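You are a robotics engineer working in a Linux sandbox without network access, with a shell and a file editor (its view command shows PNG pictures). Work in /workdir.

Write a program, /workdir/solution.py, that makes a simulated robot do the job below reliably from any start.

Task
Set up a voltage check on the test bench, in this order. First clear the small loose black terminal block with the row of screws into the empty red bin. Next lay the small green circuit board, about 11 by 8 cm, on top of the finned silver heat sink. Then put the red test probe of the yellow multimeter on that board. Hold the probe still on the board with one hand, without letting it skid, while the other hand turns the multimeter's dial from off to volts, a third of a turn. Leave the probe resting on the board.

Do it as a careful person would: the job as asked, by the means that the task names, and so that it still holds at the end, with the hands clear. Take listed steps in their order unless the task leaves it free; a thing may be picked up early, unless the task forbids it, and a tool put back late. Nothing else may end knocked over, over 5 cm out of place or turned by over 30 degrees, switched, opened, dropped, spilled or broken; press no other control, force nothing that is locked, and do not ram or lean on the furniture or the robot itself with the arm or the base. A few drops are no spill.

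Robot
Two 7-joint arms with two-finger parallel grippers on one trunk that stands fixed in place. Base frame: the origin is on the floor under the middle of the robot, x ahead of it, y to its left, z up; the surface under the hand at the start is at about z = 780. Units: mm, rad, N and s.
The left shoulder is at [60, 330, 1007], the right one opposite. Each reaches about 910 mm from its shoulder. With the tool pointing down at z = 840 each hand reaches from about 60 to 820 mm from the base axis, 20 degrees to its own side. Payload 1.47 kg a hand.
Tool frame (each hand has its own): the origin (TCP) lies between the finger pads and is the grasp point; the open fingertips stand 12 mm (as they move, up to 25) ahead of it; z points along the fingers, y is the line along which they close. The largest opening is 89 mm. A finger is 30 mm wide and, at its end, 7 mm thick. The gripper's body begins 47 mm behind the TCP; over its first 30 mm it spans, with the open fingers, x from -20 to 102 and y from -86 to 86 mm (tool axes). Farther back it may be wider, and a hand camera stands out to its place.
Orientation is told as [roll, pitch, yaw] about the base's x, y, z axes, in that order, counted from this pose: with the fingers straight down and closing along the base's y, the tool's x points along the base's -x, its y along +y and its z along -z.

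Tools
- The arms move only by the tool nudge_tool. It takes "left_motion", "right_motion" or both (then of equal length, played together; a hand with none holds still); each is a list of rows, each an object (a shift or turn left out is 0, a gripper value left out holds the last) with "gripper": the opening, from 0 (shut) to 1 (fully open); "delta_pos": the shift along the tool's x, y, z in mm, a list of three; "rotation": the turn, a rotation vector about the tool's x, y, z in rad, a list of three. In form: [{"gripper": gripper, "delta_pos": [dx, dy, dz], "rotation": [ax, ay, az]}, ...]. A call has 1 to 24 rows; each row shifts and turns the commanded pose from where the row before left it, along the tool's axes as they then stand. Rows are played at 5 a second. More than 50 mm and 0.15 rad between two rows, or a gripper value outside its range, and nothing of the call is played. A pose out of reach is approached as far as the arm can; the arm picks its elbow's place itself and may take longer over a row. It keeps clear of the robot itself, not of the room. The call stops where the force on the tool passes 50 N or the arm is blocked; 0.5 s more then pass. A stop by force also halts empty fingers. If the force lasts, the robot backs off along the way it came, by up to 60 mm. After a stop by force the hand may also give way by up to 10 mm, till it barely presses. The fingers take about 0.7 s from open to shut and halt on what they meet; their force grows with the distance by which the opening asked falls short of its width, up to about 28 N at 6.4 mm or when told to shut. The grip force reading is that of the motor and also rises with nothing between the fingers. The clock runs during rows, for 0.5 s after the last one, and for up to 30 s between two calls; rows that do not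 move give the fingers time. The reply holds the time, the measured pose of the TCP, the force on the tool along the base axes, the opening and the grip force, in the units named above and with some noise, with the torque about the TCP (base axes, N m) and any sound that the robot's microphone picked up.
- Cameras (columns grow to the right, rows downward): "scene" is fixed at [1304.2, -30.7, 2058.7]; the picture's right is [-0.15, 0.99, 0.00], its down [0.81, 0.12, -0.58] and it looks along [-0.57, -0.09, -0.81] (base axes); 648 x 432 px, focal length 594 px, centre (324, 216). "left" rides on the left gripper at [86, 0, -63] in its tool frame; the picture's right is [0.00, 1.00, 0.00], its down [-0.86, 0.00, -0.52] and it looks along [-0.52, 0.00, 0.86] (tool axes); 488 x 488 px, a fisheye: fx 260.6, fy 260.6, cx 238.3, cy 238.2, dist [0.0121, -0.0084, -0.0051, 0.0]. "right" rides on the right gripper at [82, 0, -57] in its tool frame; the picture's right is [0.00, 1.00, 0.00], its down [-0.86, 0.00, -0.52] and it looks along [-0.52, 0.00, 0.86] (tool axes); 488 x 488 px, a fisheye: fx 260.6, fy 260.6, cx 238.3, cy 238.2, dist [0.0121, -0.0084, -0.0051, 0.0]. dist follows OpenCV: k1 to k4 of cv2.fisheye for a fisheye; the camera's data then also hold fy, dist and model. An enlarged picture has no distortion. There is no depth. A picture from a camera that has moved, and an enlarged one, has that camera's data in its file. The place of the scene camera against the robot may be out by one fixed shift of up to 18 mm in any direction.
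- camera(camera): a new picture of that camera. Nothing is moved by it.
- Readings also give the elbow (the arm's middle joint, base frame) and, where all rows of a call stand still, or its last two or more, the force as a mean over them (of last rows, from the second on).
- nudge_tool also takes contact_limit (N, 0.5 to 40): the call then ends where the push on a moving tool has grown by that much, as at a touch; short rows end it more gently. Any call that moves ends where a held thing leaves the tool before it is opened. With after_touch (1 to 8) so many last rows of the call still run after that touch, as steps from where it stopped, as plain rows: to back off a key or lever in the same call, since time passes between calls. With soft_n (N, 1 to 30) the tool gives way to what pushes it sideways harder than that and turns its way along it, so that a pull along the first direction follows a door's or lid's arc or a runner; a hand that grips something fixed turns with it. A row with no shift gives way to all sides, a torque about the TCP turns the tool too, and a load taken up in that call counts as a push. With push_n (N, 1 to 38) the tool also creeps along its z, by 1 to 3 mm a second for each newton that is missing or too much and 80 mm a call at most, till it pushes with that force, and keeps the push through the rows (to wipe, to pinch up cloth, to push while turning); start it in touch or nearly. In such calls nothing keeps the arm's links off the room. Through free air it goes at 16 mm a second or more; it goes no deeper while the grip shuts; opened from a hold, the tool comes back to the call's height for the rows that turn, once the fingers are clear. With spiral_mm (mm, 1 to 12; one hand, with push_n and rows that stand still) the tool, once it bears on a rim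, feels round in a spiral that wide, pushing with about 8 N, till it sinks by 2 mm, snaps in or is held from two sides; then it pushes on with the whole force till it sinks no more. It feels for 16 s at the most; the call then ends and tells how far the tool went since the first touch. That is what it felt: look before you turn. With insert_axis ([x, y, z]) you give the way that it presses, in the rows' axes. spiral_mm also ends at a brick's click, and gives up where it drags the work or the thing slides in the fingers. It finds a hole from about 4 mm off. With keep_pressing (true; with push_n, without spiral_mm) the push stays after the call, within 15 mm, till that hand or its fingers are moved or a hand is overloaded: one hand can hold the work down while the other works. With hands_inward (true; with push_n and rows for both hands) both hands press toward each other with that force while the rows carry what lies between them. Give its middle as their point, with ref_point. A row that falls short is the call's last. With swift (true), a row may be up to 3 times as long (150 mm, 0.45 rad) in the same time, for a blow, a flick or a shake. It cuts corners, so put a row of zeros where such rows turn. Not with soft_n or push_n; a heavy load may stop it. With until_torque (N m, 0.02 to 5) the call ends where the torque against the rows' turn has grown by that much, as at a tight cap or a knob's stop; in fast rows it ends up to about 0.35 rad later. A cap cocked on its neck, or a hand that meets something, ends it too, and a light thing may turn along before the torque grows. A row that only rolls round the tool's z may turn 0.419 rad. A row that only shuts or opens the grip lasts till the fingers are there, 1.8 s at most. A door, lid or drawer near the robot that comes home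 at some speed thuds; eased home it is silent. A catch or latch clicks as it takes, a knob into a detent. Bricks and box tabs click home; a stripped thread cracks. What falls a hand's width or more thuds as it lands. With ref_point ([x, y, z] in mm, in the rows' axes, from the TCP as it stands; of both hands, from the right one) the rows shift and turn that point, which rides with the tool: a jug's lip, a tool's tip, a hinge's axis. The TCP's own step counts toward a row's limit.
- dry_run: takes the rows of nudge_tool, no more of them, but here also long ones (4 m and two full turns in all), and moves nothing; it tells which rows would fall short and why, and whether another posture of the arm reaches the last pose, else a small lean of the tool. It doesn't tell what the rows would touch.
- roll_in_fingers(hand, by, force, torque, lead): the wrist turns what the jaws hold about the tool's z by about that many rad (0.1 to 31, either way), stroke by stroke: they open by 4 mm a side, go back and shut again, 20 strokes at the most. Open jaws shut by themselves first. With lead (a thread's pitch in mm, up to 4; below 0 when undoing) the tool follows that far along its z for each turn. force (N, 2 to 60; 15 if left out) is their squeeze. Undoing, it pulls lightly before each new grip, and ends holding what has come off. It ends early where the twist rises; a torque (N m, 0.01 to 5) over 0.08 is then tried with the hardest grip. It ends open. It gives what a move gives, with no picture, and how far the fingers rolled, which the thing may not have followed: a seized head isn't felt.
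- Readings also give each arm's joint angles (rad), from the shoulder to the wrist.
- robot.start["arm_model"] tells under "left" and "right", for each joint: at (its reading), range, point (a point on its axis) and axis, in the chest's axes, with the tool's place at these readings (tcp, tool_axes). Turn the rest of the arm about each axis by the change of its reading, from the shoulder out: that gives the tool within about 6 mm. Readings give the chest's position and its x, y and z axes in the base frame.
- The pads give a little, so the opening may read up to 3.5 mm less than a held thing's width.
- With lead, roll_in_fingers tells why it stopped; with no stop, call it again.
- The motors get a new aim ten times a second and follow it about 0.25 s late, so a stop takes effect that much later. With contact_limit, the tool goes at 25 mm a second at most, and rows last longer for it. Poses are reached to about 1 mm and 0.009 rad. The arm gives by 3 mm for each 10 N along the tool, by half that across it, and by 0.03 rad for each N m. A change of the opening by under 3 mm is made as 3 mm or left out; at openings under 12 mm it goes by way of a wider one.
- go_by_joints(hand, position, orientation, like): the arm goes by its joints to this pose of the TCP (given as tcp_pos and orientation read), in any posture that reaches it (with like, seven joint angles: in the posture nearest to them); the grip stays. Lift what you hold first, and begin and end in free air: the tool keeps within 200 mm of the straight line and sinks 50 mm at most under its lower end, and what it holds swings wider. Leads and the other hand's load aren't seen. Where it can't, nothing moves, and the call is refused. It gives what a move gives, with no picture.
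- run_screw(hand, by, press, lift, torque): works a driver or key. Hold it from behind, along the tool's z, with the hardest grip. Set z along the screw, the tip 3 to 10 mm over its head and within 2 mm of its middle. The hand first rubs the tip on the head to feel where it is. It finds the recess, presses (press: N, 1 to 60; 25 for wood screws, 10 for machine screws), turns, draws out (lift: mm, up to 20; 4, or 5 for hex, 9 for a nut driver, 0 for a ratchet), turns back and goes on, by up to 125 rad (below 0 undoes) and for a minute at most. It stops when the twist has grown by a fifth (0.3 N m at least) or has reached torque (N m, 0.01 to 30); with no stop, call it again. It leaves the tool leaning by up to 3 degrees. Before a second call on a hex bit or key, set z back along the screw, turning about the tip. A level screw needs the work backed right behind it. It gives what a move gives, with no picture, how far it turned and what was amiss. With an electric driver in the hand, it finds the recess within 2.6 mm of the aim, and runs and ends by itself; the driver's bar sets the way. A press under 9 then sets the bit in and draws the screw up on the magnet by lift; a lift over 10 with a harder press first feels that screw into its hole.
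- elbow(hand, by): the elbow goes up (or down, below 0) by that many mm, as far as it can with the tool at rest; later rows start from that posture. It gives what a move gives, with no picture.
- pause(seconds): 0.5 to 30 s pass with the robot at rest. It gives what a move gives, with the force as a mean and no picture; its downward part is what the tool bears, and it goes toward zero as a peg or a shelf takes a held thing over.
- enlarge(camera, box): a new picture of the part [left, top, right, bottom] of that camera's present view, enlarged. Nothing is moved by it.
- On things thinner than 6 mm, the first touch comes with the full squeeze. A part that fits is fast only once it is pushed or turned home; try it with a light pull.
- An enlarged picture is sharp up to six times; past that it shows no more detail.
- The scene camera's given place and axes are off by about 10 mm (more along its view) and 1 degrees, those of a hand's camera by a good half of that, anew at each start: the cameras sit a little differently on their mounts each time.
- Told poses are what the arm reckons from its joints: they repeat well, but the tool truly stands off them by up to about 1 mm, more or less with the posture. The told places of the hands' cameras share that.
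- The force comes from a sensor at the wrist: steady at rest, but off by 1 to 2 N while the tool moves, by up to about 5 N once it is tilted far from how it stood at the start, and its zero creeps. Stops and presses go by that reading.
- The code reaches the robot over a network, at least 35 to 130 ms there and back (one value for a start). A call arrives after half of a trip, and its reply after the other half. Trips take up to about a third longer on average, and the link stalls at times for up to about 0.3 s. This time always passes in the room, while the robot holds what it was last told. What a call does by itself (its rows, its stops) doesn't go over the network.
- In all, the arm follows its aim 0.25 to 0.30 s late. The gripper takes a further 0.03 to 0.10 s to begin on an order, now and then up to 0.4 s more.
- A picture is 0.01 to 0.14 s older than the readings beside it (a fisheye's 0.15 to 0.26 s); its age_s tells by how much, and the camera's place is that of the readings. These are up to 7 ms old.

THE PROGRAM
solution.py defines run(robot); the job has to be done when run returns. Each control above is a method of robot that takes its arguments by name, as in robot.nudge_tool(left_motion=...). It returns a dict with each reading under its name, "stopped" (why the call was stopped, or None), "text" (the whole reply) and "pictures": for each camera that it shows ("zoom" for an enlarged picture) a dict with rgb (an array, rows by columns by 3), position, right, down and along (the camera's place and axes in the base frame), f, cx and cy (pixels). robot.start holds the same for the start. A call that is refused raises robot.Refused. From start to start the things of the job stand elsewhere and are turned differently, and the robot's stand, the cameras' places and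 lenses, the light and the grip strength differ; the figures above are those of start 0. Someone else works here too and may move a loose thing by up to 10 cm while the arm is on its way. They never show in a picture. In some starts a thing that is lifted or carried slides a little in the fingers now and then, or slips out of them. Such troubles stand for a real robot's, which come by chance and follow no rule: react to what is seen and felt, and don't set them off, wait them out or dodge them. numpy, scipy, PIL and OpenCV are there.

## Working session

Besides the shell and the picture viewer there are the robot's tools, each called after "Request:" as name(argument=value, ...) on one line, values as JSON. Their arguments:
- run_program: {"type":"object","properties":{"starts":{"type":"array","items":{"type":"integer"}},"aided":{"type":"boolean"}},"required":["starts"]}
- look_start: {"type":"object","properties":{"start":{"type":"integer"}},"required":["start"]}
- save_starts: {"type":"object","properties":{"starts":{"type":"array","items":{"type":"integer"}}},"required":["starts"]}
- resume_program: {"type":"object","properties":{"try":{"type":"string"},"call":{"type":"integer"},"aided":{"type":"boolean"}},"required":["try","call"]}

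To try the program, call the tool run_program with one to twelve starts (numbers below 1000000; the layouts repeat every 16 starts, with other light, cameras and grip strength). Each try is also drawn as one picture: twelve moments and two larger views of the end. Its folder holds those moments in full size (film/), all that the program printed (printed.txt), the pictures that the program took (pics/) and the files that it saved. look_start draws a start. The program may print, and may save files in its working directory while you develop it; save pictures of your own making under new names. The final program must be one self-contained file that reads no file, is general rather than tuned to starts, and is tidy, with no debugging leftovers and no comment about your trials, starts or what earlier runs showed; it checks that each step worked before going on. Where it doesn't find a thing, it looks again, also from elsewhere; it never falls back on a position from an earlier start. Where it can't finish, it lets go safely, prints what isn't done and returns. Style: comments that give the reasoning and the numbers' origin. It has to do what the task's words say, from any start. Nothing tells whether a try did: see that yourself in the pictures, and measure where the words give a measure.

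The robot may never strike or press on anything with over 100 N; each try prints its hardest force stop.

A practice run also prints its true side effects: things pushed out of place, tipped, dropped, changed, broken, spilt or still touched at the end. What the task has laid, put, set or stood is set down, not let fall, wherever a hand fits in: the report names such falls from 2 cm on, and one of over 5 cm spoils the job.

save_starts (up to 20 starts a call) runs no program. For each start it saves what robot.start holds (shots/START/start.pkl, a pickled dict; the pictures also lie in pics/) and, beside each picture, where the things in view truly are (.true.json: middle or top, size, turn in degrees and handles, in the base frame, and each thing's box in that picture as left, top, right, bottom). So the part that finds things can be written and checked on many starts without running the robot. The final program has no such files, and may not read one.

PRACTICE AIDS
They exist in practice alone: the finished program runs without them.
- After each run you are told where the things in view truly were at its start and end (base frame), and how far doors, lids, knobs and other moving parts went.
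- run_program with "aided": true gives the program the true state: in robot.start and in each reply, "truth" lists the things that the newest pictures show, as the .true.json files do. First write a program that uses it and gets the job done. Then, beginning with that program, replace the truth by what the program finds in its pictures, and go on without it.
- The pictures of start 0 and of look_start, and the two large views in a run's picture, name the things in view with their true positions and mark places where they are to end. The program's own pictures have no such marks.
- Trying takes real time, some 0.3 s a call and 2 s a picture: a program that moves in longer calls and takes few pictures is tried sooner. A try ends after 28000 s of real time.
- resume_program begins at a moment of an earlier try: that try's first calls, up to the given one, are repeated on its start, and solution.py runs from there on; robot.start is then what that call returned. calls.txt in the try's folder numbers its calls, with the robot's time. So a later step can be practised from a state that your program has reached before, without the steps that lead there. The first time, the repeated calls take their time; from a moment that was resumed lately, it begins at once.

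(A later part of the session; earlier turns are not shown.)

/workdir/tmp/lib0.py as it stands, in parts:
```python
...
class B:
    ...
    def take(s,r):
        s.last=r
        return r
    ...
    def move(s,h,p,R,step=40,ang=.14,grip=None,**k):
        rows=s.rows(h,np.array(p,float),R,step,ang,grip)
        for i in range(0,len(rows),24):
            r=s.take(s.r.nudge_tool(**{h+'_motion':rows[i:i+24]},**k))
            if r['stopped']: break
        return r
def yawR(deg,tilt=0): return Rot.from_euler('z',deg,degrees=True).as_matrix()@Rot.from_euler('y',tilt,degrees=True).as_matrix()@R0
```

Request:
run_program(starts=[0], aided=true)

```text
start 0: the program ran to its end; ended at 11 s after 15 calls; force stops 0; side effects: none; picture: runs/002_start0/film.png
truly, at the start (base frame, mm): terminal block middle [778.0, -232.0, 792.0], turned 146.0 degrees; red reject bin top [507.0, -589.0, 784.0], turned 97.0 degrees; control board middle [620.0, -260.0, 790.0], turned 0.0 degrees; heat sink middle [504.0, -211.0, 798.0], turned -2.0 degrees; test probe middle [408.0, -184.0, 787.0], turned 103.0 degrees; multimeter dial middle [463.0, 220.0, 833.0], turned to 0.0 degrees (shut 0.0, open 240.0); load bank handwheel middle [540.0, 83.0, 828.0], turned to 0.0 degrees (shut 0.0, open 180.0); multimeter middle [478.0, 224.0, 800.0], turned -78.0 degrees; test probe middle [514.0, -76.0, 787.0], turned -85.0 degrees; bench breaker lever middle [650.0, 246.0, 877.0], turned to 60.0 degrees (shut 0.0, open 60.0); scope probe middle [618.0, -156.0, 787.0], turned -82.0 degrees
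truly, at the end (base frame, mm): terminal block middle [778.0, -232.0, 792.0], turned 146.0 degrees; red reject bin top [507.0, -589.0, 784.0], turned 97.0 degrees; control board middle [620.0, -260.0, 790.0], turned 0.0 degrees; heat sink middle [504.0, -211.0, 798.0], turned -2.0 degrees; test probe middle [408.0, -184.0, 787.0], turned 103.0 degrees; multimeter dial middle [463.0, 220.0, 833.0], turned to 0.0 degrees (shut 0.0, open 240.0); multimeter middle [478.0, 224.0, 800.0], turned -78.0 degrees; load bank handwheel middle [540.0, 83.0, 828.0], turned to 0.0 degrees (shut 0.0, open 180.0); bench breaker lever middle [650.0, 246.0, 877.0], turned to 60.0 degrees (shut 0.0, open 60.0); test probe middle [514.0, -76.0, 787.0], turned -85.0 degrees; scope probe middle [618.0, -156.0, 787.0], turned -82.0 degrees; probe lead middle [367.0, 119.0, 693.0]; probe lead middle [357.0, 8.0, 666.0]; hook-up wire middle [733.0, -71.0, 783.0]; bit case middle [680.0, 505.0, 794.0], turned -85.0 degrees; scope lead middle [803.0, -12.0, 919.0]
truly, parts that move: multimeter dial turns from 0 (shut) to 240 (open) degrees: 0 at the start, 0 to 0 on the way, 0 at the end; load bank handwheel turns from 0 (shut) to 180 (open) degrees: 0 at the start, 0 to 0 on the way, 0 at the end; bench breaker lever turns from 0 (shut) to 60 (open) degrees: 60 at the start, 60 to 60 on the way, 60 at the end
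tilt': 0, 'foot_top_z': [780.0, 804.0]}, {'name': 'red reject bin', 'top': [507.0, -589.0, 784.0], 'size': [148.0, 228.0], 'yaw': 97.0}, {'name': 'control board', 'centre': [620.0, -260.0, 790.0], 'size': [110.0, 75.0, 20.0], 'yaw': 0.0, 'tilt': 0, 'foot_top_z': [780.0, 800.0]}, {'name': 'heat sink', 'centre': [504.0, -211.0, 798.0], 'size': [70.0, 110.0, 36.0], 'yaw': -2.0, 'tilt': 0, 'foot_top_z': [780.0, 816.0]}, {'name': 'test probe', 'centre': [408.0, -184.0, 787.0], 'size': [112.0, 13.0, 14.0], 'yaw': 103.0, 'tilt': 0, 'foot_top_z': [780.0, 793.0]}, {'name': 'multimeter dial', 'centre': [463.0, 220.0, 833.0], 'handles': [[463.0, 221.0, 836.0]], 'moves': 'turns', 'axis': [0.0, 0.0, -1.0], 'pivot': [463.0, 221.0, 822.0], 'now': 0.0, 'shut_open': [0.0, 240.0]}, {'name': 'multimeter', 'centre': [478.0, 224.0, 800.0], 'size': [94.0, 180.0, 40.0], 'yaw': -78.0, 'tilt': 0, 'foot_top_z': [780.0, 820.0]}, {'name': 'load bank handwheel', 'centre': [540.0, 83.0, 828.0], 'handles': [[540.0, 9.0, 834.0]], 'moves': 'turns', 'axis': [0.0, 0.0, -1.0], 'pivot': [540.0, 83.0, 780.0], 'now': 0.0, 'shut_open': [0.0, 180.0]}, {'name': 'bench breaker lever', 'centre': [650.0, 246.0, 877.0], 'handles': [[644.0, 246.0, 881.0]], 'moves': 'turns', 'axis': [0.0, 1.0, 0.0], 'pivot': [659.0, 246.0, 872.0], 'now': 60.0, 'shut_open': [0.0, 60.0]}, {'name': 'test probe', 'centre': [514.0, -76.0, 787.0], 'size': [112.0, 13.0, 14.0], 'yaw': -85.0, 'tilt': 0, 'foot_top_z': [780.0, 793.0]}, {'name': 'scope probe', 'centre': [618.0, -156.0, 787.0], 'size': [112.0, 13.0, 14.0], 'yaw': -82.0, 'tilt': 0, 'foot_top_z': [780.0, 793.0]}, {'name': 'probe lead', 'centre': [367.0, 119.0, 693.0], 'corners': [[510.0, -19.0, 786.0], [393.0, 185.0, 805.0], [341.0, 189.0, 732.0], [510.0, -19.0, 786.0]], 'top_z': 805.0},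 {'name': 'probe lead', 'centre': [357.0, 8.0, 666.0], 'corners': [[441.0, -243.0, 787.0], [385.0, 224.0, 805.0], [346.0, 221.0, 770.0], [427.0, -246.0, 786.0]], 'top_z': 805.0}, {'name': 'hook-up wire', 'centre': [733.0, -71.0, 783.0], 'corners': [[770.0, 40.0, 781.0], [718.0, 27.0, 781.0], [682.0, -123.0, 782.0], [747.0, -158.0, 782.0]], 'top_z': 785.0}, {'name': 'bit case', 'centre': [680.0, 505.0, 794.0], 'size': [115.0, 50.0, 28.0], 'yaw': -85.0, 'tilt': 0, 'foot_top_z': [780.0, 808.0]}, {'name': 'scope lead', 'centre': [803.0, -12.0, 919.0], 'corners': [[906.0, 23.0, 1259.0], [906.0, 23.0, 1259.0], [614.0, -24.0, 782.0], [610.0, -99.0, 786.0]], 'top_z': 1259.0}], 'pictures': {}}
```

```bash
cd /workdir; ls -R runs/002_start0; cut -c1-1300 runs/002_start0/printed.txt | grep -v "^\[{'name" | head -90 | cut -c1-900; cat runs/002_start0/calls.txt | cut -c1-200
```

```text
runs/002_start0:
calls.txt
film
film.png
pics
printed.txt
solution.py

runs/002_start0/film:
00_0s.png
01_0s.png
02_0s.png
03_6s.png
04_6s.png
05_6s.png
06_6s.png
07_6s.png
08_6s.png
09_11s.png
10_11s.png
11_11s.png

runs/002_start0/pics:
000_left.json
000_left.png
000_right.json
000_right.png
000_scene.json
000_scene.png
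002_right.json
002_right.png
003_zoom.json
003_zoom.png
004_zoom.json
004_zoom.png
008_zoom.json
008_zoom.png
012_zoom.json
012_zoom.png
014_zoom.json
014_zoom.png
015_zoom.json
015_zoom.png
dict_keys(['stopped', 'text', 't', 'left_tcp_pos', 'left_orientation', 'left_ft_force', 'left_ft_torque', 'left_opening', 'left_grasp_force', 'left_joint angles', 'left_elbow', 'right_tcp_pos', 'right_orientation', 'right_ft_force', 'right_ft_torque', 'right_opening', 'right_grasp_force', 'right_joint angles', 'right_elbow', 'chest position', 'chest axes', 'truth', 'pictures', 'arm_model'])
3.1821444034576416 dict_keys(['stopped', 'text', 't', 'left_tcp_pos', 'left_orientation', 'left_ft_force', 'left_ft_torque', 'left_opening', 'left_grasp_force', 'left_joint angles', 'left_elbow', 'right_tcp_pos', 'right_orientation', 'right_ft_force', 'right_ft_torque', 'right_opening', 'right_grasp_force', 'right_joint angles', 'right_elbow', "right joints allow a turn about the tool's z of", 'chest position', 'chest axes', 'truth', 'pictures']) t: 2.4
left_tcp_pos: [384.7, 71.2, 1141.3]
left_orientation: [0.0, 0.0, -0.002]
left_ft_force: [0.2, 0.0, -0.1]
left_ft_torque: [-0.01, 0.02, -0.01]
left_opening: 88.7
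left_grasp_force: 0.1
left_joint angles: [0.773, -0.183, -0.086, 1.737, -0.016, 1.588, -2.456]
left_elbow: [62.1, 335.1, 1304.7]
right_tcp_pos: [620.5, -259.4, 900.3]
right_orientation: [0.002, 0.001, 0.0]
right_ft_force: [0.0, 0.4, 0.5]
right_ft_torque: [-0.05, 0.0, -0.01]
right_opening: 88.7
right_grasp_force: 0.0
right_joint angles: [2.347, -0.745, -1.944, 1.698, -0.733, 1.225, -2.559]
right_elbow: [244.0, -447.0, 1208.9]
right joints allow a turn about the tool's z of: [5.934, -0.698]
chest position: [0.1, 0.0, 1007.1]
chest axes: [[1.0, 0.0001, 0.0], [-0.0001, 1.0, -0.0001], [0.0, 0.0001, 1.0]] dict_keys([])
1.8227155208587646 taken dict_keys(['stopped', 'text', 'taken', 'truth', 'pictures'])
3.00 times; it has an f, cx and cy of its own {'position': array([ 537.7, -260.3,  957.2]), 'right': array([-0.0011,  1.    ,  0.0018]), 'down': array([8.573e-01, 1.000e-04, 5.148e-01]), 'along': array([ 0.5148,  0.0021, -0.8573]), 'f': 781.4, 'cx': 237.6, 'cy': 512.2, 'age_s': 0.182, 'rgb': (488, 488, 3)}
0.44 times; it has an f, cx and cy of its own {'position': array([ 537.6, -260.6,  956.9]), 'right': array([-0.    ,  1.    ,  0.0017]), 'down': array([ 8.568e-01, -8.000e-04,  5.156e-01]), 'along': array([ 0.5156,  0.0015, -0.8568]), 'f': 113.8, 'cx': 243.8, 'cy': 243.8, 'age_s': 0.186, 'rgb': (488, 488, 3)}
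{'stopped': None, 'text': 'every row is in reach', 'every row is in reach': '', 'truth': [{'name': 'terminal block', 'centre': [778.0, -232.0, 792.0], 'size': [70.0, 30.0, 24.0], 'yaw': 146.0, 'tilt': 0, 'foot_top_z': [780.0, 804.0]}, {'name': 'red reject bin', 'top': [507.0, -589.0, 784.0], 'size': [148.0, 228.0], 'yaw': 97.0}, {'name': 'control board', 'centre': [620.0, -260.0, 790.0], 'size': [110.0, 75.0, 20.0], 'yaw': 0.0, 'tilt': 0, 'foot_top_z': [780.0, 800.0]}, {'name': 'heat sink', 'centre': [504.0, -211.0, 798.0], 'size': [70.0, 110.0, 36.0], 'yaw': -2.0, 'tilt': 0, 'foot_top_z': [780.0, 816.0]}, {'name': 'test probe', 'centre': [408.0, -184.0, 787.0], 'size': [112.0, 13.0, 14.0], 'yaw': 103.0, 'tilt': 0, 'foot_top_z': [780.0, 793.0]}, {'name': 'multimeter dial', 'centre': [463.0, 220.0, 833.0], 'handles': [[463.0, 221.0, 836.0]], 'moves': 'turns', 'axis': [0.0, 0.0, -1.0], 'pi
{'stopped': None, 'text': 'right hand would fall short: row 1 (row 1: joint 7 at its end (1 is at the shoulder); short by 80.0 mm and 0.0 rad; no clear posture reaches the last pose from here; it does with the tool turned by [0.0, -0.524, 0.0] rad about the base axes)', 'right hand would fall short': 'row 1 (row 1: joint 7 at its end (1 is at the shoulder); short by 80.0 mm and 0.0 rad; no clear posture reaches the last pose from here; it does with the tool turned by [0.0, -0.524, 0.0] rad about the base axes)', 'truth': [{'name': 'terminal block', 'centre': [778.0, -232.0, 792.0], 'size': [70.0, 30.0, 24.0], 'yaw': 146.0, 'tilt': 0, 'foot_top_z': [780.0, 804.0]}, {'name': 'red reject bin', 'top': [507.0, -589.0, 784.0], 'size': [148.0, 228.0], 'yaw': 97.0}, {'name': 'control board', 'centre': [620.0, -260.0, 790.0], 'size': [110.0, 75.0, 20.0], 'yaw': 0.0, 'tilt': 0, 'foot_top_z': [780.
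5.40 times; it has an f, cx and cy of its own {'position': array([1304.2,  -30.7, 2058.7]), 'right': array([-0.1473,  0.9891,  0.    ]), 'down': array([ 0.8059,  0.12  , -0.5797]), 'along': array([-0.5734, -0.0854, -0.8148]), 'f': 3204.7, 'cx': 561.6, 'cy': -129.6, 'age_s': 0.057, 'rgb': (432, 648, 3)}
{'stopped': None, 'text': 't: 10.6\nleft_tcp_pos: [480.4, 219.5, 920.0]\nleft_orientation: [0.0, 0.0, -0.002]\nleft_ft_force: [0.4, 0.2, 0.0]\nleft_mean force: [0.31, 0.15, 0.1]\nleft_ft_torque: [-0.04, 0.05, 0.0]\nleft_opening: 88.7\nleft_grasp_force: 0.1\nleft_joint angles: [0.592, -0.063, -0.33, 2.25, -0.026, 0.951, -2.866]\nleft_elbow: [95.0, 327.2, 1303.1]\nright_tcp_pos: [450.3, -199.0, 899.1]\nright_orientation: [-0.007, -0.003, 0.0]\nright_ft_force: [0.3, 0.1, 0.1]\nright_mean force: [0.31, -0.02, 0.03]\nright_ft_torque: [-0.01, 0.05, -0.01]\nright_opening: 88.7\nright_grasp_force: 0.2\nright_joint angles: [1.765, -0.527, -1.344, 2.328, -0.616, 1.038, -2.339]\nright_elbow: [137.1, -454.8, 1265.9]\nchest position: [0.1, -0.1, 1007.1]\nchest axes: [[1.0, 0.0, 0.0], [0.0, 1.0, 0.0], [0.0, 0.0, 1.0]]', 't': 10.6, 'left_tcp_pos': [480.4, 219.5, 920.0], 'left_orientation': [0.0, 0.0, -
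1 2.4 s nudge_tool
2 2.4 s camera
3 2.5 s enlarge
4 2.6 s enlarge
5 2.6 s dry_run
6 2.7 s dry_run
7 3.6 s nudge_tool
8 3.7 s enlarge
9 4.7 s nudge_tool
10 6.4 s nudge_tool
11 6.4 s enlarge
12 9.4 s nudge_tool
13 9.4 s enlarge
14 9.5 s enlarge
15 10.6 s pause
```

```bash
cd /workdir; cat > tmp/mont.py <<'E'
import sys
from PIL import Image
out=sys.argv[1]; cols=int(sys.argv[2]); fs=sys.argv[3:]
ims=[Image.open(f).convert('RGB') for f in fs]
w=max(i.width for i in ims);h=max(i.height for i in ims)
W=Image.new('RGB',(w*cols,h*((len(ims)+cols-1)//cols)))
for k,i in enumerate(ims): W.paste(i,(w*(k%cols),h*(k//cols)))
W.save(out)
E
cd runs/002_start0/pics; python3 ../../../tmp/mont.py /workdir/tmp/m.png 3 002_right.png 003_zoom.png 004_zoom.png 008_zoom.png 012_zoom.png 014_zoom.png
```

```text
(no output)
```

View /workdir/tmp/m.png

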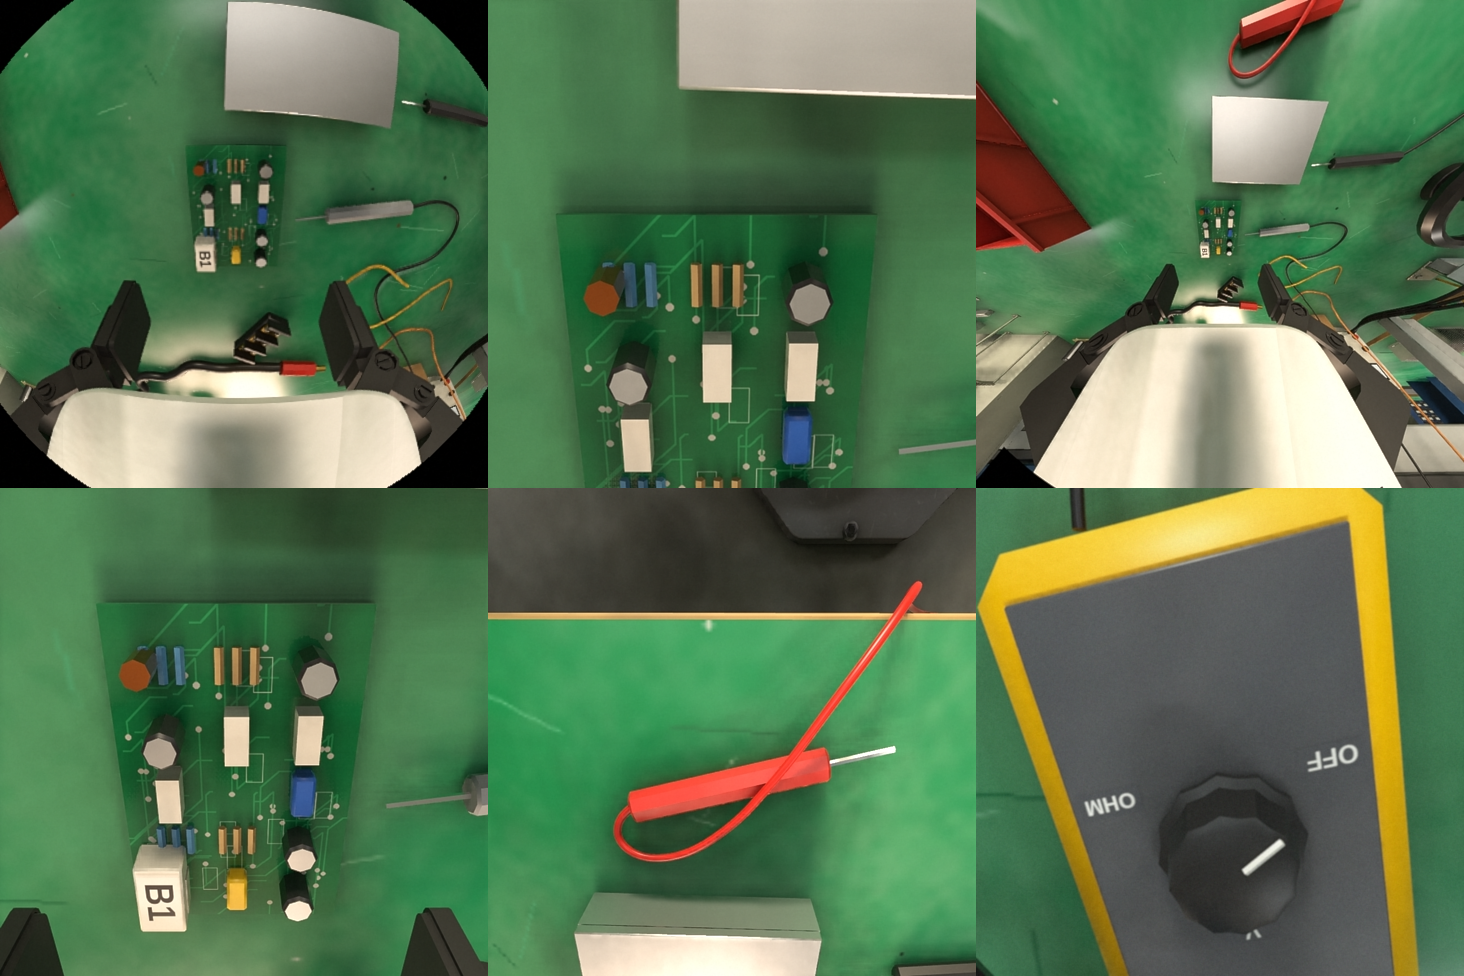

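```bash
cd /workdir; cat >> tmp/lib0.py <<'E'
def brief(r,h):
    return f"t={r['t']} p={r[h+'_tcp_pos']} o={r[h+'_orientation']} F={r[h+'_ft_force']} T={r[h+'_ft_torque']} op={r[h+'_opening']} gf={r[h+'_grasp_force']} stop={r['stopped']} "+str({k:v for k,v in r.items() if 'sound' in k or 'heard' in k})
def tr(r,*names):
    return [(t['name'],t.get('centre'),t.get('yaw',t.get('now')),t.get('tilt')) for t in r['truth'] if t['name'] in names]
E
cat tmp/lib0.py > solution.py; cat >> solution.py <<'E'
def run(robot):
    b=B(robot); h='right'
    b.move(h,[700,-400,850],yawR(0),grip=0)
    r=b.move(h,[700,-400,790],yawR(0),step=3,contact_limit=2); print('table',brief(r,h)); print(r['text'])
    b.move(h,[700,-400,850],yawR(0))
    for (x,y) in [(620,-260),(572,-260),(655,-282),(600,-248),(620,-292)]:
        b.move(h,[x,y,850],yawR(0))
        b.move(h,[x,y,832],yawR(0))
        r=b.move(h,[x,y,795],yawR(0),step=2,contact_limit=2); print('board',brief(r,h))
        b.move(h,[x,y,850],yawR(0))
    b.move(h,[700,-400,850],yawR(0),grip=1)
    r=b.move(h,[700,-400,780],yawR(0),step=3,contact_limit=2); print('table open',brief(r,h))
    b.move(h,[700,-400,850],yawR(0),grip=.5)
    r=b.move(h,[700,-400,780],yawR(0),step=3,contact_limit=2); print('table half',brief(r,h))
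    b.move(h,[700,-400,850],yawR(0),grip=.85)
    r=b.move(h,[700,-400,780],yawR(0),step=3,contact_limit=2); print('table .85',brief(r,h))
    b.move(h,[700,-400,850],yawR(0),grip=1)
    # side view of the board
    b.move(h,[620,-350,830],yawR(-270+360-180,0)@np.eye(3)) if 0 else None
    r=b.move(h,[620,-260,880],yawR(0))
    r=b.move(h,[620,-260,805],yawR(0),step=10,contact_limit=4); print('down',brief(r,h))
    r=b.take(robot.nudge_tool(right_motion=[{'gripper':0}]*3)); print('grip',brief(r,h),tr(r,'control board'))
    r=b.move(h,[620,-260,880],yawR(0)); print(brief(r,h),tr(r,'control board'))
    r=robot.camera(camera='right'); print(tr(r,'control board'))
    r=robot.enlarge(camera='scene',box=[220,180,340,260]); print(tr(r,'control board'))
E
```

```text
(no output)
```

Request:
run_program(starts=[0], aided=true)

```text
start 0: the program ran to its end; ended at 57 s after 36 calls; force stops 0; side effects: pcb is still touched; picture: runs/003_start0/film.png
truly, at the start (base frame, mm): terminal block middle [778.0, -232.0, 792.0], turned 146.0 degrees; red reject bin top [507.0, -589.0, 784.0], turned 97.0 degrees; control board middle [620.0, -260.0, 790.0], turned 0.0 degrees; heat sink middle [504.0, -211.0, 798.0], turned -2.0 degrees; test probe middle [408.0, -184.0, 787.0], turned 103.0 degrees; multimeter dial middle [463.0, 220.0, 833.0], turned to 0.0 degrees (shut 0.0, open 240.0); load bank handwheel middle [540.0, 83.0, 828.0], turned to 0.0 degrees (shut 0.0, open 180.0); multimeter middle [478.0, 224.0, 800.0], turned -78.0 degrees; test probe middle [514.0, -76.0, 787.0], turned -85.0 degrees; bench breaker lever middle [650.0, 246.0, 877.0], turned to 60.0 degrees (shut 0.0, open 60.0); scope probe middle [618.0, -156.0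, 787.0], turned -82.0 degrees
truly, at the end (base frame, mm): terminal block middle [778.0, -232.0, 792.0], turned 146.0 degrees; red reject bin top [507.0, -589.0, 784.0], turned 97.0 degrees; control board middle [621.0, -260.0, 867.0], turned 0.0 degrees; heat sink middle [504.0, -211.0, 798.0], turned -2.0 degrees; test probe middle [408.0, -184.0, 787.0], turned 103.0 degrees; multimeter dial middle [463.0, 220.0, 833.0], turned to 0.0 degrees (shut 0.0, open 240.0); scope probe middle [618.0, -156.0, 787.0], turned -82.0 degrees; hook-up wire middle [733.0, -71.0, 783.0]; test probe middle [514.0, -76.0, 787.0], turned -85.0 degrees; red welding plug middle [856.0, -167.0, 791.0], turned 80.0 degrees; scope lead middle [803.0, -12.0, 919.0]; load bank handwheel middle [540.0, 83.0, 828.0], turned to 0.0 degrees (shut 0.0, open 180.0); parts bin middle [507.0, -589.0, 817.0], turned 97.0 degrees; multimeter middle [478.0, 224.0, 800.0], turned -78.0 degrees; sense lead middle [857.0, 58.0, 891.0]; bench breaker lever middle [650.0, 246.0, 877.0], turned to 60.0 degrees (shut 0.0, open 60.0)
truly, parts that move: multimeter dial turns from 0 (shut) to 240 (open) degrees: 0 at the start, 0 to 0 on the way, 0 at the end; load bank handwheel turns from 0 (shut) to 180 (open) degrees: 0 at the start, 0 to 0 on the way, 0 at the end; bench breaker lever turns from 0 (shut) to 60 (open) degrees: 60 at the start, 60 to 60 on the way, 60 at the end
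23.0 stop=stopped in row 6 (right hand): the force on the tool changed by as much as was asked; the commanded pose now lies on the row's line, as far along as the tool got {}
board t=21.1 p=[655.2, -282.4, 824.0] o=[-0.003, -0.004, -0.003] F=[0.3, 0.3, 0.6] T=[0.0, 0.05, 0.0] op=0.0 gf=22.7 stop=stopped in row 7 (right hand): the force on the tool changed by as much as was asked; the commanded pose now lies on the row's line, as far along as the tool got {}
board t=25.4 p=[600.3, -247.7, 823.9] o=[0.003, 0.004, 0.0] F=[0.1, 0.0, 0.6] T=[0.03, 0.0, 0.0] op=0.0 gf=23.2 stop=stopped in row 6 (right hand): the force on the tool changed by as much as was asked; the commanded pose now lies on the row's line, as far along as the tool got {}
board t=29.8 p=[620.4, -292.3, 824.2] o=[-0.002, -0.002, 0.002] F=[0.6, 0.2, 0.6] T=[0.02, 0.09, -0.01] op=0.0 gf=23.0 stop=stopped in row 7 (right hand): the force on the tool changed by as much as was asked; the commanded pose now lies on the row's line, as far along as the tool got {}
table open t=37.1 p=[701.1, -398.8, 792.1] o=[0.0, 0.002, 0.004] F=[0.0, 0.1, 0.7] T=[-0.03, 0.02, 0.0] op=88.7 gf=0.4 stop=stopped in row 22 (right hand): the force on the tool changed by as much as was asked; the commanded pose now lies on the row's line, as far along as the tool got {}
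table half t=42.8 p=[699.7, -400.3, 803.6] o=[-0.002, 0.0, -0.005] F=[-0.1, -0.3, 0.4] T=[0.03, 0.01, 0.0] op=44.0 gf=0.0 stop=stopped in row 18 (right hand): the force on the tool changed by as much as was asked; the commanded pose now lies on the row's line, as far along as the tool got {}
table .85 t=48.4 p=[700.3, -400.5, 797.1] o=[0.0, 0.0, 0.003] F=[0.0, 0.0, 0.2] T=[0.02, 0.01, -0.01] op=75.1 gf=0.2 stop=stopped in row 20 (right hand): the force on the tool changed by as much as was asked; the commanded pose now lies on the row's line, as far along as the tool got {}
down t=54.7 p=[619.2, -260.9, 804.1] o=[0.003, 0.002, 0.003] F=[0.3, 0.3, 0.0] T=[-0.03, 0.05, 0.0] op=88.7 gf=0.0 stop=None {}
grip t=56.1 p=[619.2, -260.9, 804.3] o=[0.003, 0.002, 0.003] F=[0.4, 0.3, 0.4] T=[-0.03, 0.05, 0.0] op=74.8 gf=27.5 stop=None {} [('control board', [620.0, -261.0, 790.0], 0.0, 0)]
t=57.2 p=[620.4, -260.2, 880.5] o=[-0.004, 0.002, -0.005] F=[-0.2, 0.2, -0.7] T=[-0.02, -0.02, -0.01] op=74.8 gf=27.6 stop=None {} [('control board', [621.0, -260.0, 866.0], 0.0, 0)]
[('control board', [621.0, -260.0, 867.0], 0.0, 0)]
[('control board', [621.0, -260.0, 867.0], 0.0, 0)]
```

```bash
cd /workdir; grep -E "^(table|board)" runs/003_start0/printed.txt | cut -c1-130; sed -n 2,24p runs/003_start0/printed.txt | cut -c1-150 | tail -14; cat > tmp/cams.py <<'E'
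import pickle,numpy as np
from scipy.spatial.transform import Rotation as Rot
R0=np.diag([-1.,1,-1])
for s in range(16):
    d=pickle.load(open(f'/workdir/shots/{s}/start.pkl','rb'))
    o=''
    for h in ('left','right'):
        R=Rot.from_euler('xyz',d[h+'_orientation']).as_matrix()@R0
        p=d['pictures'][h]
        o+=f"{np.round(R.T@(p['position']-d[h+'_tcp_pos']),0)} {np.round(R.T@p['along'],2)} f{p['f']} {p['cx']} {p['cy']} {p['rgb'].shape[0]} | "
    print(s,o,d['pictures']['right']['dist'],d['right_orientation'][2])
E
python3 tmp/cams.py; python3 tmp/mont.py tmp/m.png 4 shots/{1,3,7,8,9,12,14,15}/pics/000_left.png
```

```text
table t=6.9 p=[701.1, -400.2, 804.2] o=[0.0, 0.005, 0.0] F=[0.0, -0.1, 0.5] T=[-0.03, 0.01, -0.01] op=0.0 gf=22.6 stop=stopped in 
board t=12.0 p=[620.2, -259.3, 824.3] o=[0.003, 0.005, -0.002] F=[-0.1, 0.0, 0.7] T=[0.02, -0.02, 0.01] op=0.0 gf=23.2 stop=stoppe
board t=16.4 p=[573.0, -259.7, 824.4] o=[-0.005, 0.005, -0.002] F=[0.1, 0.2, 0.6] T=[0.01, 0.02, -0.01] op=0.0 gf=23.0 stop=stoppe
board t=21.1 p=[655.2, -282.4, 824.0] o=[-0.003, -0.004, -0.003] F=[0.3, 0.3, 0.6] T=[0.0, 0.05, 0.0] op=0.0 gf=22.7 stop=stopped 
board t=25.4 p=[600.3, -247.7, 823.9] o=[0.003, 0.004, 0.0] F=[0.1, 0.0, 0.6] T=[0.03, 0.0, 0.0] op=0.0 gf=23.2 stop=stopped in ro
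board t=29.8 p=[620.4, -292.3, 824.2] o=[-0.002, -0.002, 0.002] F=[0.6, 0.2, 0.6] T=[0.02, 0.09, -0.01] op=0.0 gf=23.0 stop=stoppe
table open t=37.1 p=[701.1, -398.8, 792.1] o=[0.0, 0.002, 0.004] F=[0.0, 0.1, 0.7] T=[-0.03, 0.02, 0.0] op=88.7 gf=0.4 stop=stoppe
table half t=42.8 p=[699.7, -400.3, 803.6] o=[-0.002, 0.0, -0.005] F=[-0.1, -0.3, 0.4] T=[0.03, 0.01, 0.0] op=44.0 gf=0.0 stop=sto
table .85 t=48.4 p=[700.3, -400.5, 797.1] o=[0.0, 0.0, 0.003] F=[0.0, 0.0, 0.2] T=[0.02, 0.01, -0.01] op=75.1 gf=0.2 stop=stopped 
right_tcp_pos: [701.1, -400.2, 804.2]
right_orientation: [0.0, 0.005, 0.0]
right_ft_force: [0.0, -0.1, 0.5]
right_ft_torque: [-0.03, 0.01, -0.01]
right_opening: 0.0
right_grasp_force: 22.6
right_joint angles: [2.379, -1.121, -2.051, 1.326, -0.99, 1.272, -2.782]
right_elbow: [290.1, -486.0, 1112.9]
right joints allow a turn about the tool's z of: [6.283, -0.349]
chest position: [0.1, -0.1, 1007.1]
chest axes: [[1.0, 0.0, 0.0], [0.0, 1.0, 0.0], [0.0, 0.0, 1.0]]
stopped in row 18 (right hand): the force on the tool changed by as much as was asked; the commanded pose now lies on the row's line, as far along as 
board t=12.0 p=[620.2, -259.3, 824.3] o=[0.003, 0.005, -0.002] F=[-0.1, 0.0, 0.7] T=[0.02, -0.02, 0.01] op=0.0 gf=23.2 stop=stopped in row 6 (right ha
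board t=16.4 p=[573.0, -259.7, 824.4] o=[-0.005, 0.005, -0.002] F=[0.1, 0.2, 0.6] T=[0.01, 0.02, -0.01] op=0.0 gf=23.0 stop=stopped in row 6 (right ha
0 [ 86.  -1. -64.] [-0.52  0.    0.86] f260.6 238.3 238.2 488 | [ 83.  -1. -57.] [-0.52 -0.    0.86] f260.6 238.3 238.2 488 |  [ 0.0121 -0.0084 -0.0051  0.    ] 0.0
1 [ 86.  -0. -64.] [-0.52 -0.    0.86] f260.6 238.3 238.2 488 | [ 86.  -0. -63.] [-0.52 -0.    0.86] f260.6 238.3 238.2 488 |  [ 0.0121 -0.0084 -0.0051  0.    ] -0.002
2 [ 86.  -1. -64.] [-0.52  0.    0.86] f260.6 238.3 238.2 488 | [ 86.  -0. -63.] [-0.52 -0.    0.86] f260.6 238.3 238.2 488 |  [ 0.0121 -0.0084 -0.0051  0.    ] 0.0
3 [ 87.   0. -64.] [-0.52 -0.    0.86] f260.6 238.3 238.2 488 | [ 87.  -0. -63.] [-0.52 -0.    0.86] f260.6 238.3 238.2 488 |  [ 0.0121 -0.0084 -0.0051  0.    ] 0.002
4 [ 86.   1. -65.] [-0.52 -0.    0.86] f260.6 238.3 238.2 488 | [ 86.   1. -64.] [-0.52 -0.    0.86] f260.6 238.3 238.2 488 |  [ 0.0121 -0.0084 -0.0051  0.    ] 0.002
5 [ 86.   0. -64.] [-0.52 -0.    0.86] f260.6 238.3 238.2 488 | [ 87.   0. -64.] [-0.52 -0.    0.86] f260.6 238.3 238.2 488 |  [ 0.0121 -0.0084 -0.0051  0.    ] 0.0
6 [ 86.   0. -64.] [-0.52  0.    0.86] f260.6 238.3 238.2 488 | [ 86.   0. -63.] [-0.52  0.    0.86] f260.6 238.3 238.2 488 |  [ 0.0121 -0.0084 -0.0051  0.    ] 0.0
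7 [ 86.   0. -64.] [-0.52  0.    0.86] f260.6 238.3 238.2 488 | [ 86.   0. -64.] [-0.52  0.    0.86] f260.6 238.3 238.2 488 |  [ 0.0121 -0.0084 -0.0051  0.    ] 0.0
8 [ 85.  -0. -64.] [-0.52 -0.    0.86] f260.6 238.3 238.2 488 | [ 85.  -0. -63.] [-0.52  0.    0.86] f260.6 238.3 238.2 488 |  [ 0.0121 -0.0084 -0.0051  0.    ] -0.002
9 [ 86.   0. -64.] [-0.52  0.    0.86] f260.6 238.3 238.2 488 | [ 86.   0. -64.] [-0.52  0.    0.86] f260.6 238.3 238.2 488 |  [ 0.0121 -0.0084 -0.0051  0.    ] -0.003
10 [ 87.  -1. -65.] [-0.51  0.    0.86] f260.6 238.3 238.2 488 | [ 86.  -1. -64.] [-0.51 -0.    0.86] f260.6 238.3 238.2 488 |  [ 0.0121 -0.0084 -0.0051  0.    ] 0.0
11 [ 86.   0. -65.] [-0.52 -0.    0.86] f260.6 238.3 238.2 488 | [ 85.   1. -64.] [-0.52 -0.    0.86] f260.6 238.3 238.2 488 |  [ 0.0121 -0.0084 -0.0051  0.    ] 0.0
12 [ 87.  -0. -64.] [-0.52 -0.    0.86] f260.6 238.3 238.2 488 | [ 87.  -0. -63.] [-0.52 -0.    0.86] f260.6 238.3 238.2 488 |  [ 0.0121 -0.0084 -0.0051  0.    ] 0.0
13 [ 86.   1. -64.] [-0.52  0.    0.86] f260.6 238.3 238.2 488 | [ 86.   0. -63.] [-0.52  0.    0.86] f260.6 238.3 238.2 488 |  [ 0.0121 -0.0084 -0.0051  0.    ] 0.0
14 [ 86.   0. -64.] [-0.52  0.    0.86] f260.6 238.3 238.2 488 | [ 86.   0. -63.] [-0.52  0.    0.86] f260.6 238.3 238.2 488 |  [ 0.0121 -0.0084 -0.0051  0.    ] 0.0
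15 [ 86.   1. -64.] [-0.52 -0.    0.86] f260.6 238.3 238.2 488 | [ 86.   1. -63.] [-0.52  0.    0.86] f260.6 238.3 238.2 488 |  [ 0.0121 -0.0084 -0.0051  0.    ] 0.0
```

View /workdir/tmp/m.png

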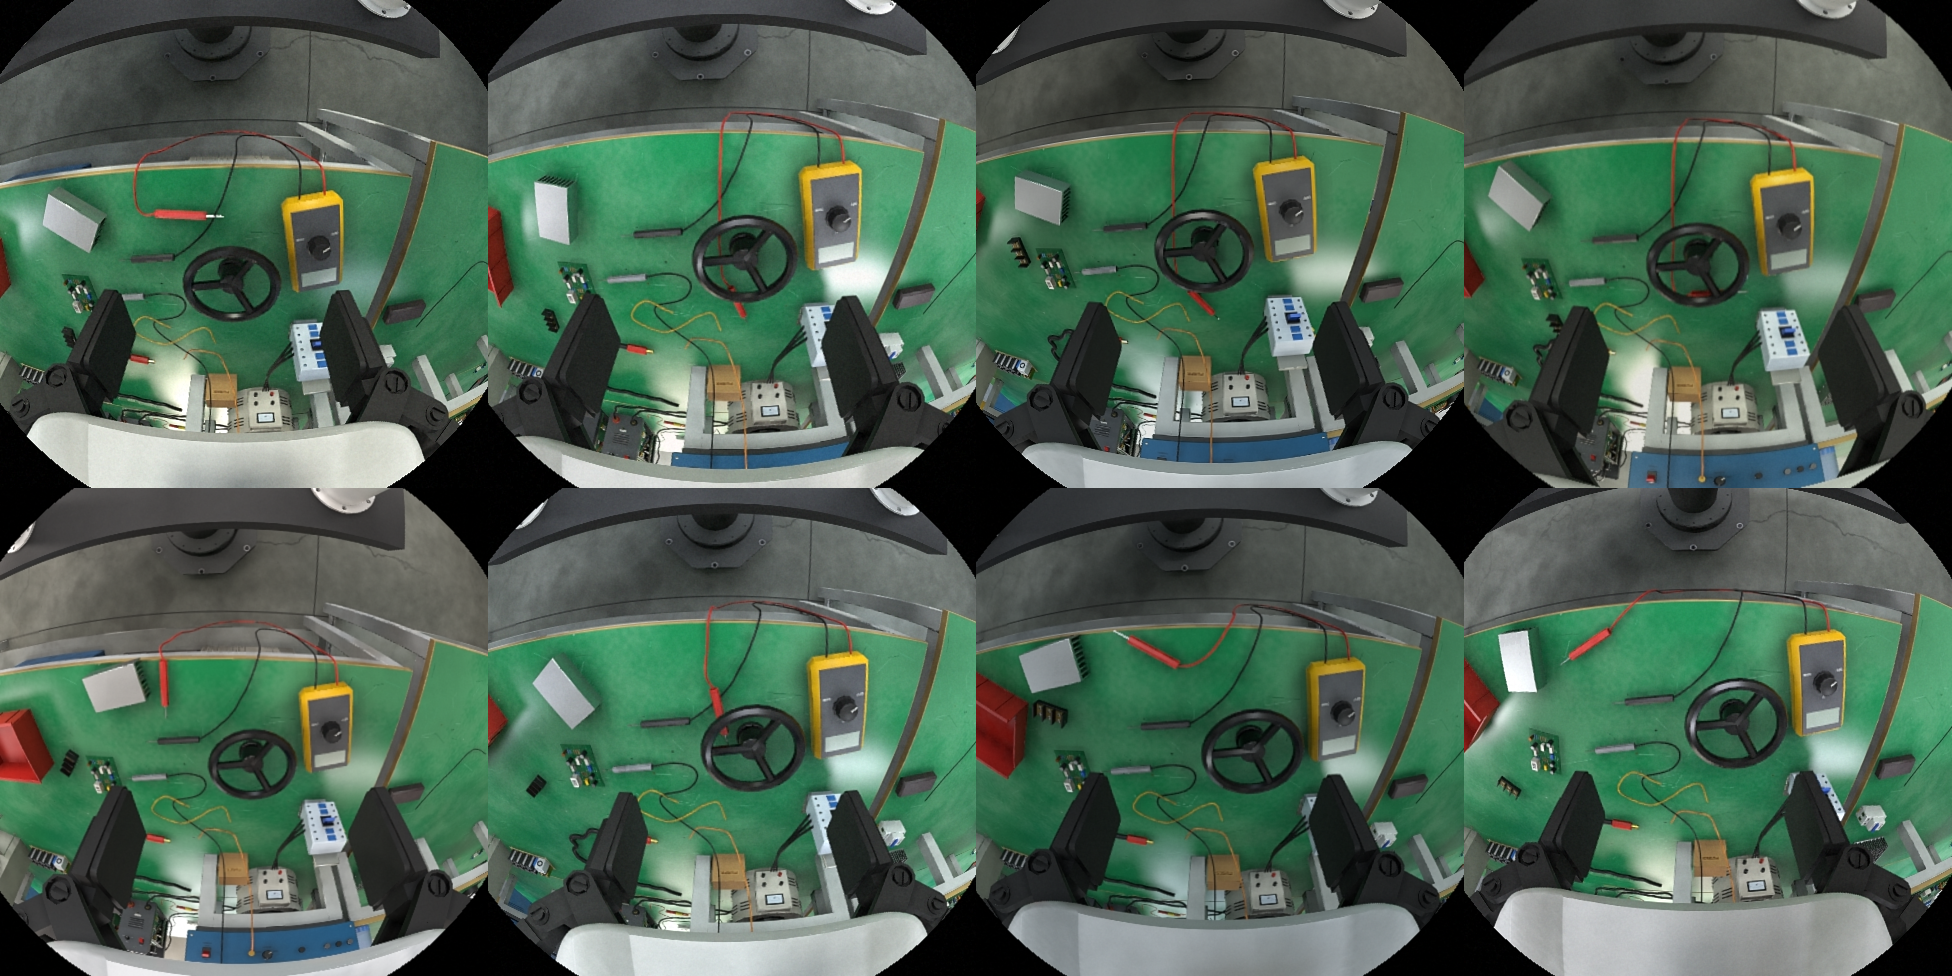

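```bash
cd /workdir; cat >> tmp/lib0.py <<'E'
def get(r,name,k=0): return [t for t in r['truth'] if t['name']==name][k]
E
cat tmp/lib0.py > solution.py; cat >> solution.py <<'E'
def wrap(y,lo): return (y-lo)%180+lo
def run(robot):
    b=B(robot); h='right'
    S=robot.start
    bd=get(S,'control board'); hs=get(S,'heat sink'); dial=get(S,'multimeter dial'); m=get(S,'multimeter')
    pr=[t for t in S['truth'] if t['name']=='test probe' and t['yaw']!=-85][0]
    def grip(h,g,n=2): return b.take(robot.nudge_tool(**{h+'_motion':[{'gripper':g}]*n}))
    def at(t,z): return [t['centre'][0],t['centre'][1],z]
    R=yawR(wrap(bd['yaw'],-160))
    b.move(h,at(bd,900),R); b.move(h,at(bd,803),R,step=10); grip(h,0); b.move(h,at(bd,880),R)
    R=yawR(wrap(hs['yaw']+90,-160))
    b.move(h,at(hs,880),R); b.move(h,at(hs,850),R); r=b.move(h,at(hs,830),R,step=2,contact_limit=2); print(brief(r,h)[:200])
    grip(h,1); b.move(h,at(hs,920),R)
    R=yawR(wrap(pr['yaw'],-160)); a=np.radians(pr['yaw']); u=np.array([np.cos(a),np.sin(a),0])
    b.move(h,at(pr,920)-10*u,R,grip=.35); r=b.move(h,at(pr,806.5)-10*u,R,step=10); r=grip(h,0); print(brief(r,h)[:200])
    r=b.move(h,at(pr,900)-10*u,R); r=b.take(robot.pause(seconds=1)); print(brief(r,h)[:200])
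    r=robot.camera(camera='right'); print(tr(r,'test probe'))
    R=yawR(wrap(hs['yaw']+90,-160))
    b.move(h,at(hs,900),R); b.move(h,at(hs,875),R); r=b.move(h,at(hs,850),R,step=2,contact_limit=3); print(brief(r,h)[:200])
    r=robot.camera(camera='right'); print(tr(r,'test probe'))
    r=robot.enlarge(camera='scene',box=[240,160,480,320])
    L='left'
    b.move(L,at(dial,950),yawR(130)); r=b.move(L,at(dial,851),yawR(130),grip=.6); r=grip(L,0); print(brief(r,L)[:200])
    for i in range(14):
        r=b.take(robot.nudge_tool(left_motion=[{'rotation':[0,0,np.radians(5)]}]*2)); print(brief(r,L)[:200],get(r,'multimeter dial')['now'], r['text'].split('\n')[-1][:100])
        if i==11: break
    grip(L,.6); r=b.move(L,at(dial,950),yawR(10))
    r=robot.camera(camera='left'); print(tr(r,'multimeter dial','multimeter'))
    r=grip(h,.35); r=b.move(h,at(hs,950),R)
    r=robot.camera(camera='right'); print(tr(r,'test probe','control board'))
    robot.pause(seconds=5)
    r=robot.camera(camera='right'); print(tr(r,'test probe','control board'))
E
```

```text
(no output)
```

Request:
run_program(starts=[0], aided=true)

```text
start 0: the program ran to its end; ended at 61 s after 43 calls; force stops 0; side effects: none; picture: runs/004_start0/film.png
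truly, at the start (base frame, mm): terminal block middle [778.0, -232.0, 792.0], turned 146.0 degrees; red reject bin top [507.0, -589.0, 784.0], turned 97.0 degrees; control board middle [620.0, -260.0, 790.0], turned 0.0 degrees; heat sink middle [504.0, -211.0, 798.0], turned -2.0 degrees; test probe middle [408.0, -184.0, 787.0], turned 103.0 degrees; multimeter dial middle [463.0, 220.0, 833.0], turned to 0.0 degrees (shut 0.0, open 240.0); load bank handwheel middle [540.0, 83.0, 828.0], turned to 0.0 degrees (shut 0.0, open 180.0); multimeter middle [478.0, 224.0, 800.0], turned -78.0 degrees; test probe middle [514.0, -76.0, 787.0], turned -85.0 degrees; bench breaker lever middle [650.0, 246.0, 877.0], turned to 60.0 degrees (shut 0.0, open 60.0); scope probe middle [618.0, -156.0, 787.0], turned -82.0 degrees
truly, at the end (base frame, mm): terminal block middle [778.0, -232.0, 792.0], turned 146.0 degrees; red reject bin top [507.0, -589.0, 784.0], turned 97.0 degrees; control board middle [504.0, -210.0, 826.0], turned -92.0 degrees; heat sink middle [504.0, -211.0, 798.0], turned -2.0 degrees; test probe middle [503.0, -199.0, 843.0], turned 93.0 degrees; multimeter dial middle [462.0, 221.0, 833.0], turned to 115.3 degrees (shut 0.0, open 240.0); multimeter middle [477.0, 223.0, 800.0], turned -82.0 degrees; load bank handwheel middle [540.0, 83.0, 828.0], turned to 0.0 degrees (shut 0.0, open 180.0); bench breaker lever middle [650.0, 246.0, 877.0], turned to 60.0 degrees (shut 0.0, open 60.0); scope probe middle [618.0, -156.0, 787.0], turned -82.0 degrees; test probe middle [514.0, -76.0, 787.0], turned -85.0 degrees; probe lead middle [367.0, 119.0, 692.0]; hook-up wire middle [733.0, -71.0, 783.0]; probe lead middle [379.0, -22.0, 721.0]; scope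 lead middle [803.0, -12.0, 919.0]; red welding plug middle [856.0, -167.0, 791.0], turned 80.0 degrees
truly, parts that move: multimeter dial turns from 0 (shut) to 240 (open) degrees: 0 at the start, 0 to 115.3 on the way, 115.3 at the end; load bank handwheel turns from 0 (shut) to 180 (open) degrees: 0 at the start, 0 to 0 on the way, 0 at the end; bench breaker lever turns from 0 (shut) to 60 (open) degrees: 60 at the start, 60 to 60 on the way, 60 at the end
.0, 1.915] F=[0.5, 0.6, 1.1] T=[-0.06, 0.26, 0.01] op=38.8 gf=27.7 stop=None {} 18.9 chest axes: [[1.0, 0.0, 0.0], [0.0, 1.0, 0.0], [0.0, 0.0, 1.0]]
t=42.1 p=[463.1, 220.4, 850.9] o=[0.0, -0.002, 1.745] F=[0.6, 0.0, 0.0] T=[0.02, -0.21, -0.01] op=38.8 gf=27.4 stop=None {} 28.0 chest axes: [[1.0, 0.0, 0.0], [0.0, 1.0, 0.0], [0.0, 0.0, 1.0]]
t=43.1 p=[463.1, 220.4, 850.9] o=[-0.002, 0.0, 1.565] F=[-0.3, -0.2, 0.5] T=[-0.03, 0.43, 0.0] op=38.8 gf=28.0 stop=None {} 38.1 chest axes: [[1.0, 0.0, 0.0], [0.0, 1.0, 0.0], [0.0, 0.0, 1.0]]
t=44.1 p=[462.9, 220.4, 850.8] o=[-0.004, 0.0, 1.393] F=[-0.8, 0.7, 4.5] T=[0.1, 0.42, -0.01] op=38.8 gf=28.1 stop=None {} 47.7 chest axes: [[1.0, 0.0, 0.0], [0.0, 1.0, 0.0], [0.0, 0.0, 1.0]]
t=45.1 p=[462.9, 220.3, 850.8] o=[-0.003, 0.0, 1.222] F=[-2.5, 1.5, 9.2] T=[0.16, 0.48, 0.0] op=38.8 gf=27.8 stop=None {} 57.2 chest axes: [[1.0, 0.0, 0.0], [0.0, 1.0, 0.0], [0.0, 0.0, 1.0]]
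t=46.0 p=[462.6, 220.7, 851.0] o=[-0.003, 0.0, 1.042] F=[0.2, 0.3, 0.2] T=[-0.08, 0.06, 0.01] op=38.8 gf=28.2 stop=None {} 67.2 chest axes: [[1.0, 0.0, 0.0], [0.0, 1.0, 0.0], [0.0, 0.0, 1.0]]
t=47.0 p=[462.5, 220.9, 850.9] o=[-0.005, 0.0, 0.869] F=[0.8, 0.3, 0.7] T=[0.19, 0.45, 0.0] op=38.8 gf=27.6 stop=None {} 76.4 chest axes: [[1.0, 0.0, 0.0001], [0.0, 1.0, 0.0], [-0.0001, 0.0, 1.0]]
t=48.0 p=[462.4, 220.8, 850.9] o=[-0.004, 0.0, 0.695] F=[-1.6, 0.9, 1.0] T=[-0.11, 0.0, 0.01] op=38.8 gf=28.0 stop=None {} 85.9 chest axes: [[1.0, 0.0, 0.0], [0.0, 1.0, 0.0], [0.0, 0.0, 1.0]]
t=49.0 p=[462.3, 220.3, 850.9] o=[-0.003, -0.002, 0.517] F=[0.3, 0.2, 0.3] T=[0.21, 0.14, -0.01] op=38.8 gf=27.4 stop=None {} 96.1 chest axes: [[1.0, 0.0, 0.0], [0.0, 1.0, 0.0], [0.0, 0.0, 1.0]]
t=50.0 p=[462.4, 220.6, 850.9] o=[-0.004, 0.0, 0.351] F=[1.0, -0.4, 0.0] T=[-0.07, -0.11, -0.01] op=38.8 gf=27.9 stop=None {} 105.3 chest axes: [[1.0, 0.0, 0.0001], [0.0, 1.0, 0.0], [-0.0001, 0.0, 1.0]]
t=51.0 p=[462.3, 220.7, 850.9] o=[-0.003, 0.0, 0.173] F=[-0.4, 0.0, 0.7] T=[0.21, 0.13, 0.0] op=38.8 gf=27.2 stop=None {} 115.3 chest axes: [[1.0, 0.0, 0.0], [0.0, 1.0, 0.0], [0.0, 0.0, 1.0]]
[('multimeter dial', [462.0, 221.0, 833.0], 115.3, None), ('multimeter', [477.0, 223.0, 800.0], -82.0, 0)]
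[('control board', [504.0, -210.0, 826.0], -92.0, 0), ('test probe', [503.0, -199.0, 843.0], 93.0, 0), ('test probe', [514.0, -76.0, 787.0], -85.0, 0)]
[('control board', [504.0, -210.0, 826.0], -92.0, 0), ('test probe', [503.0, -199.0, 843.0], 93.0, 0), ('test probe', [514.0, -76.0, 787.0], -85.0, 0)]
```

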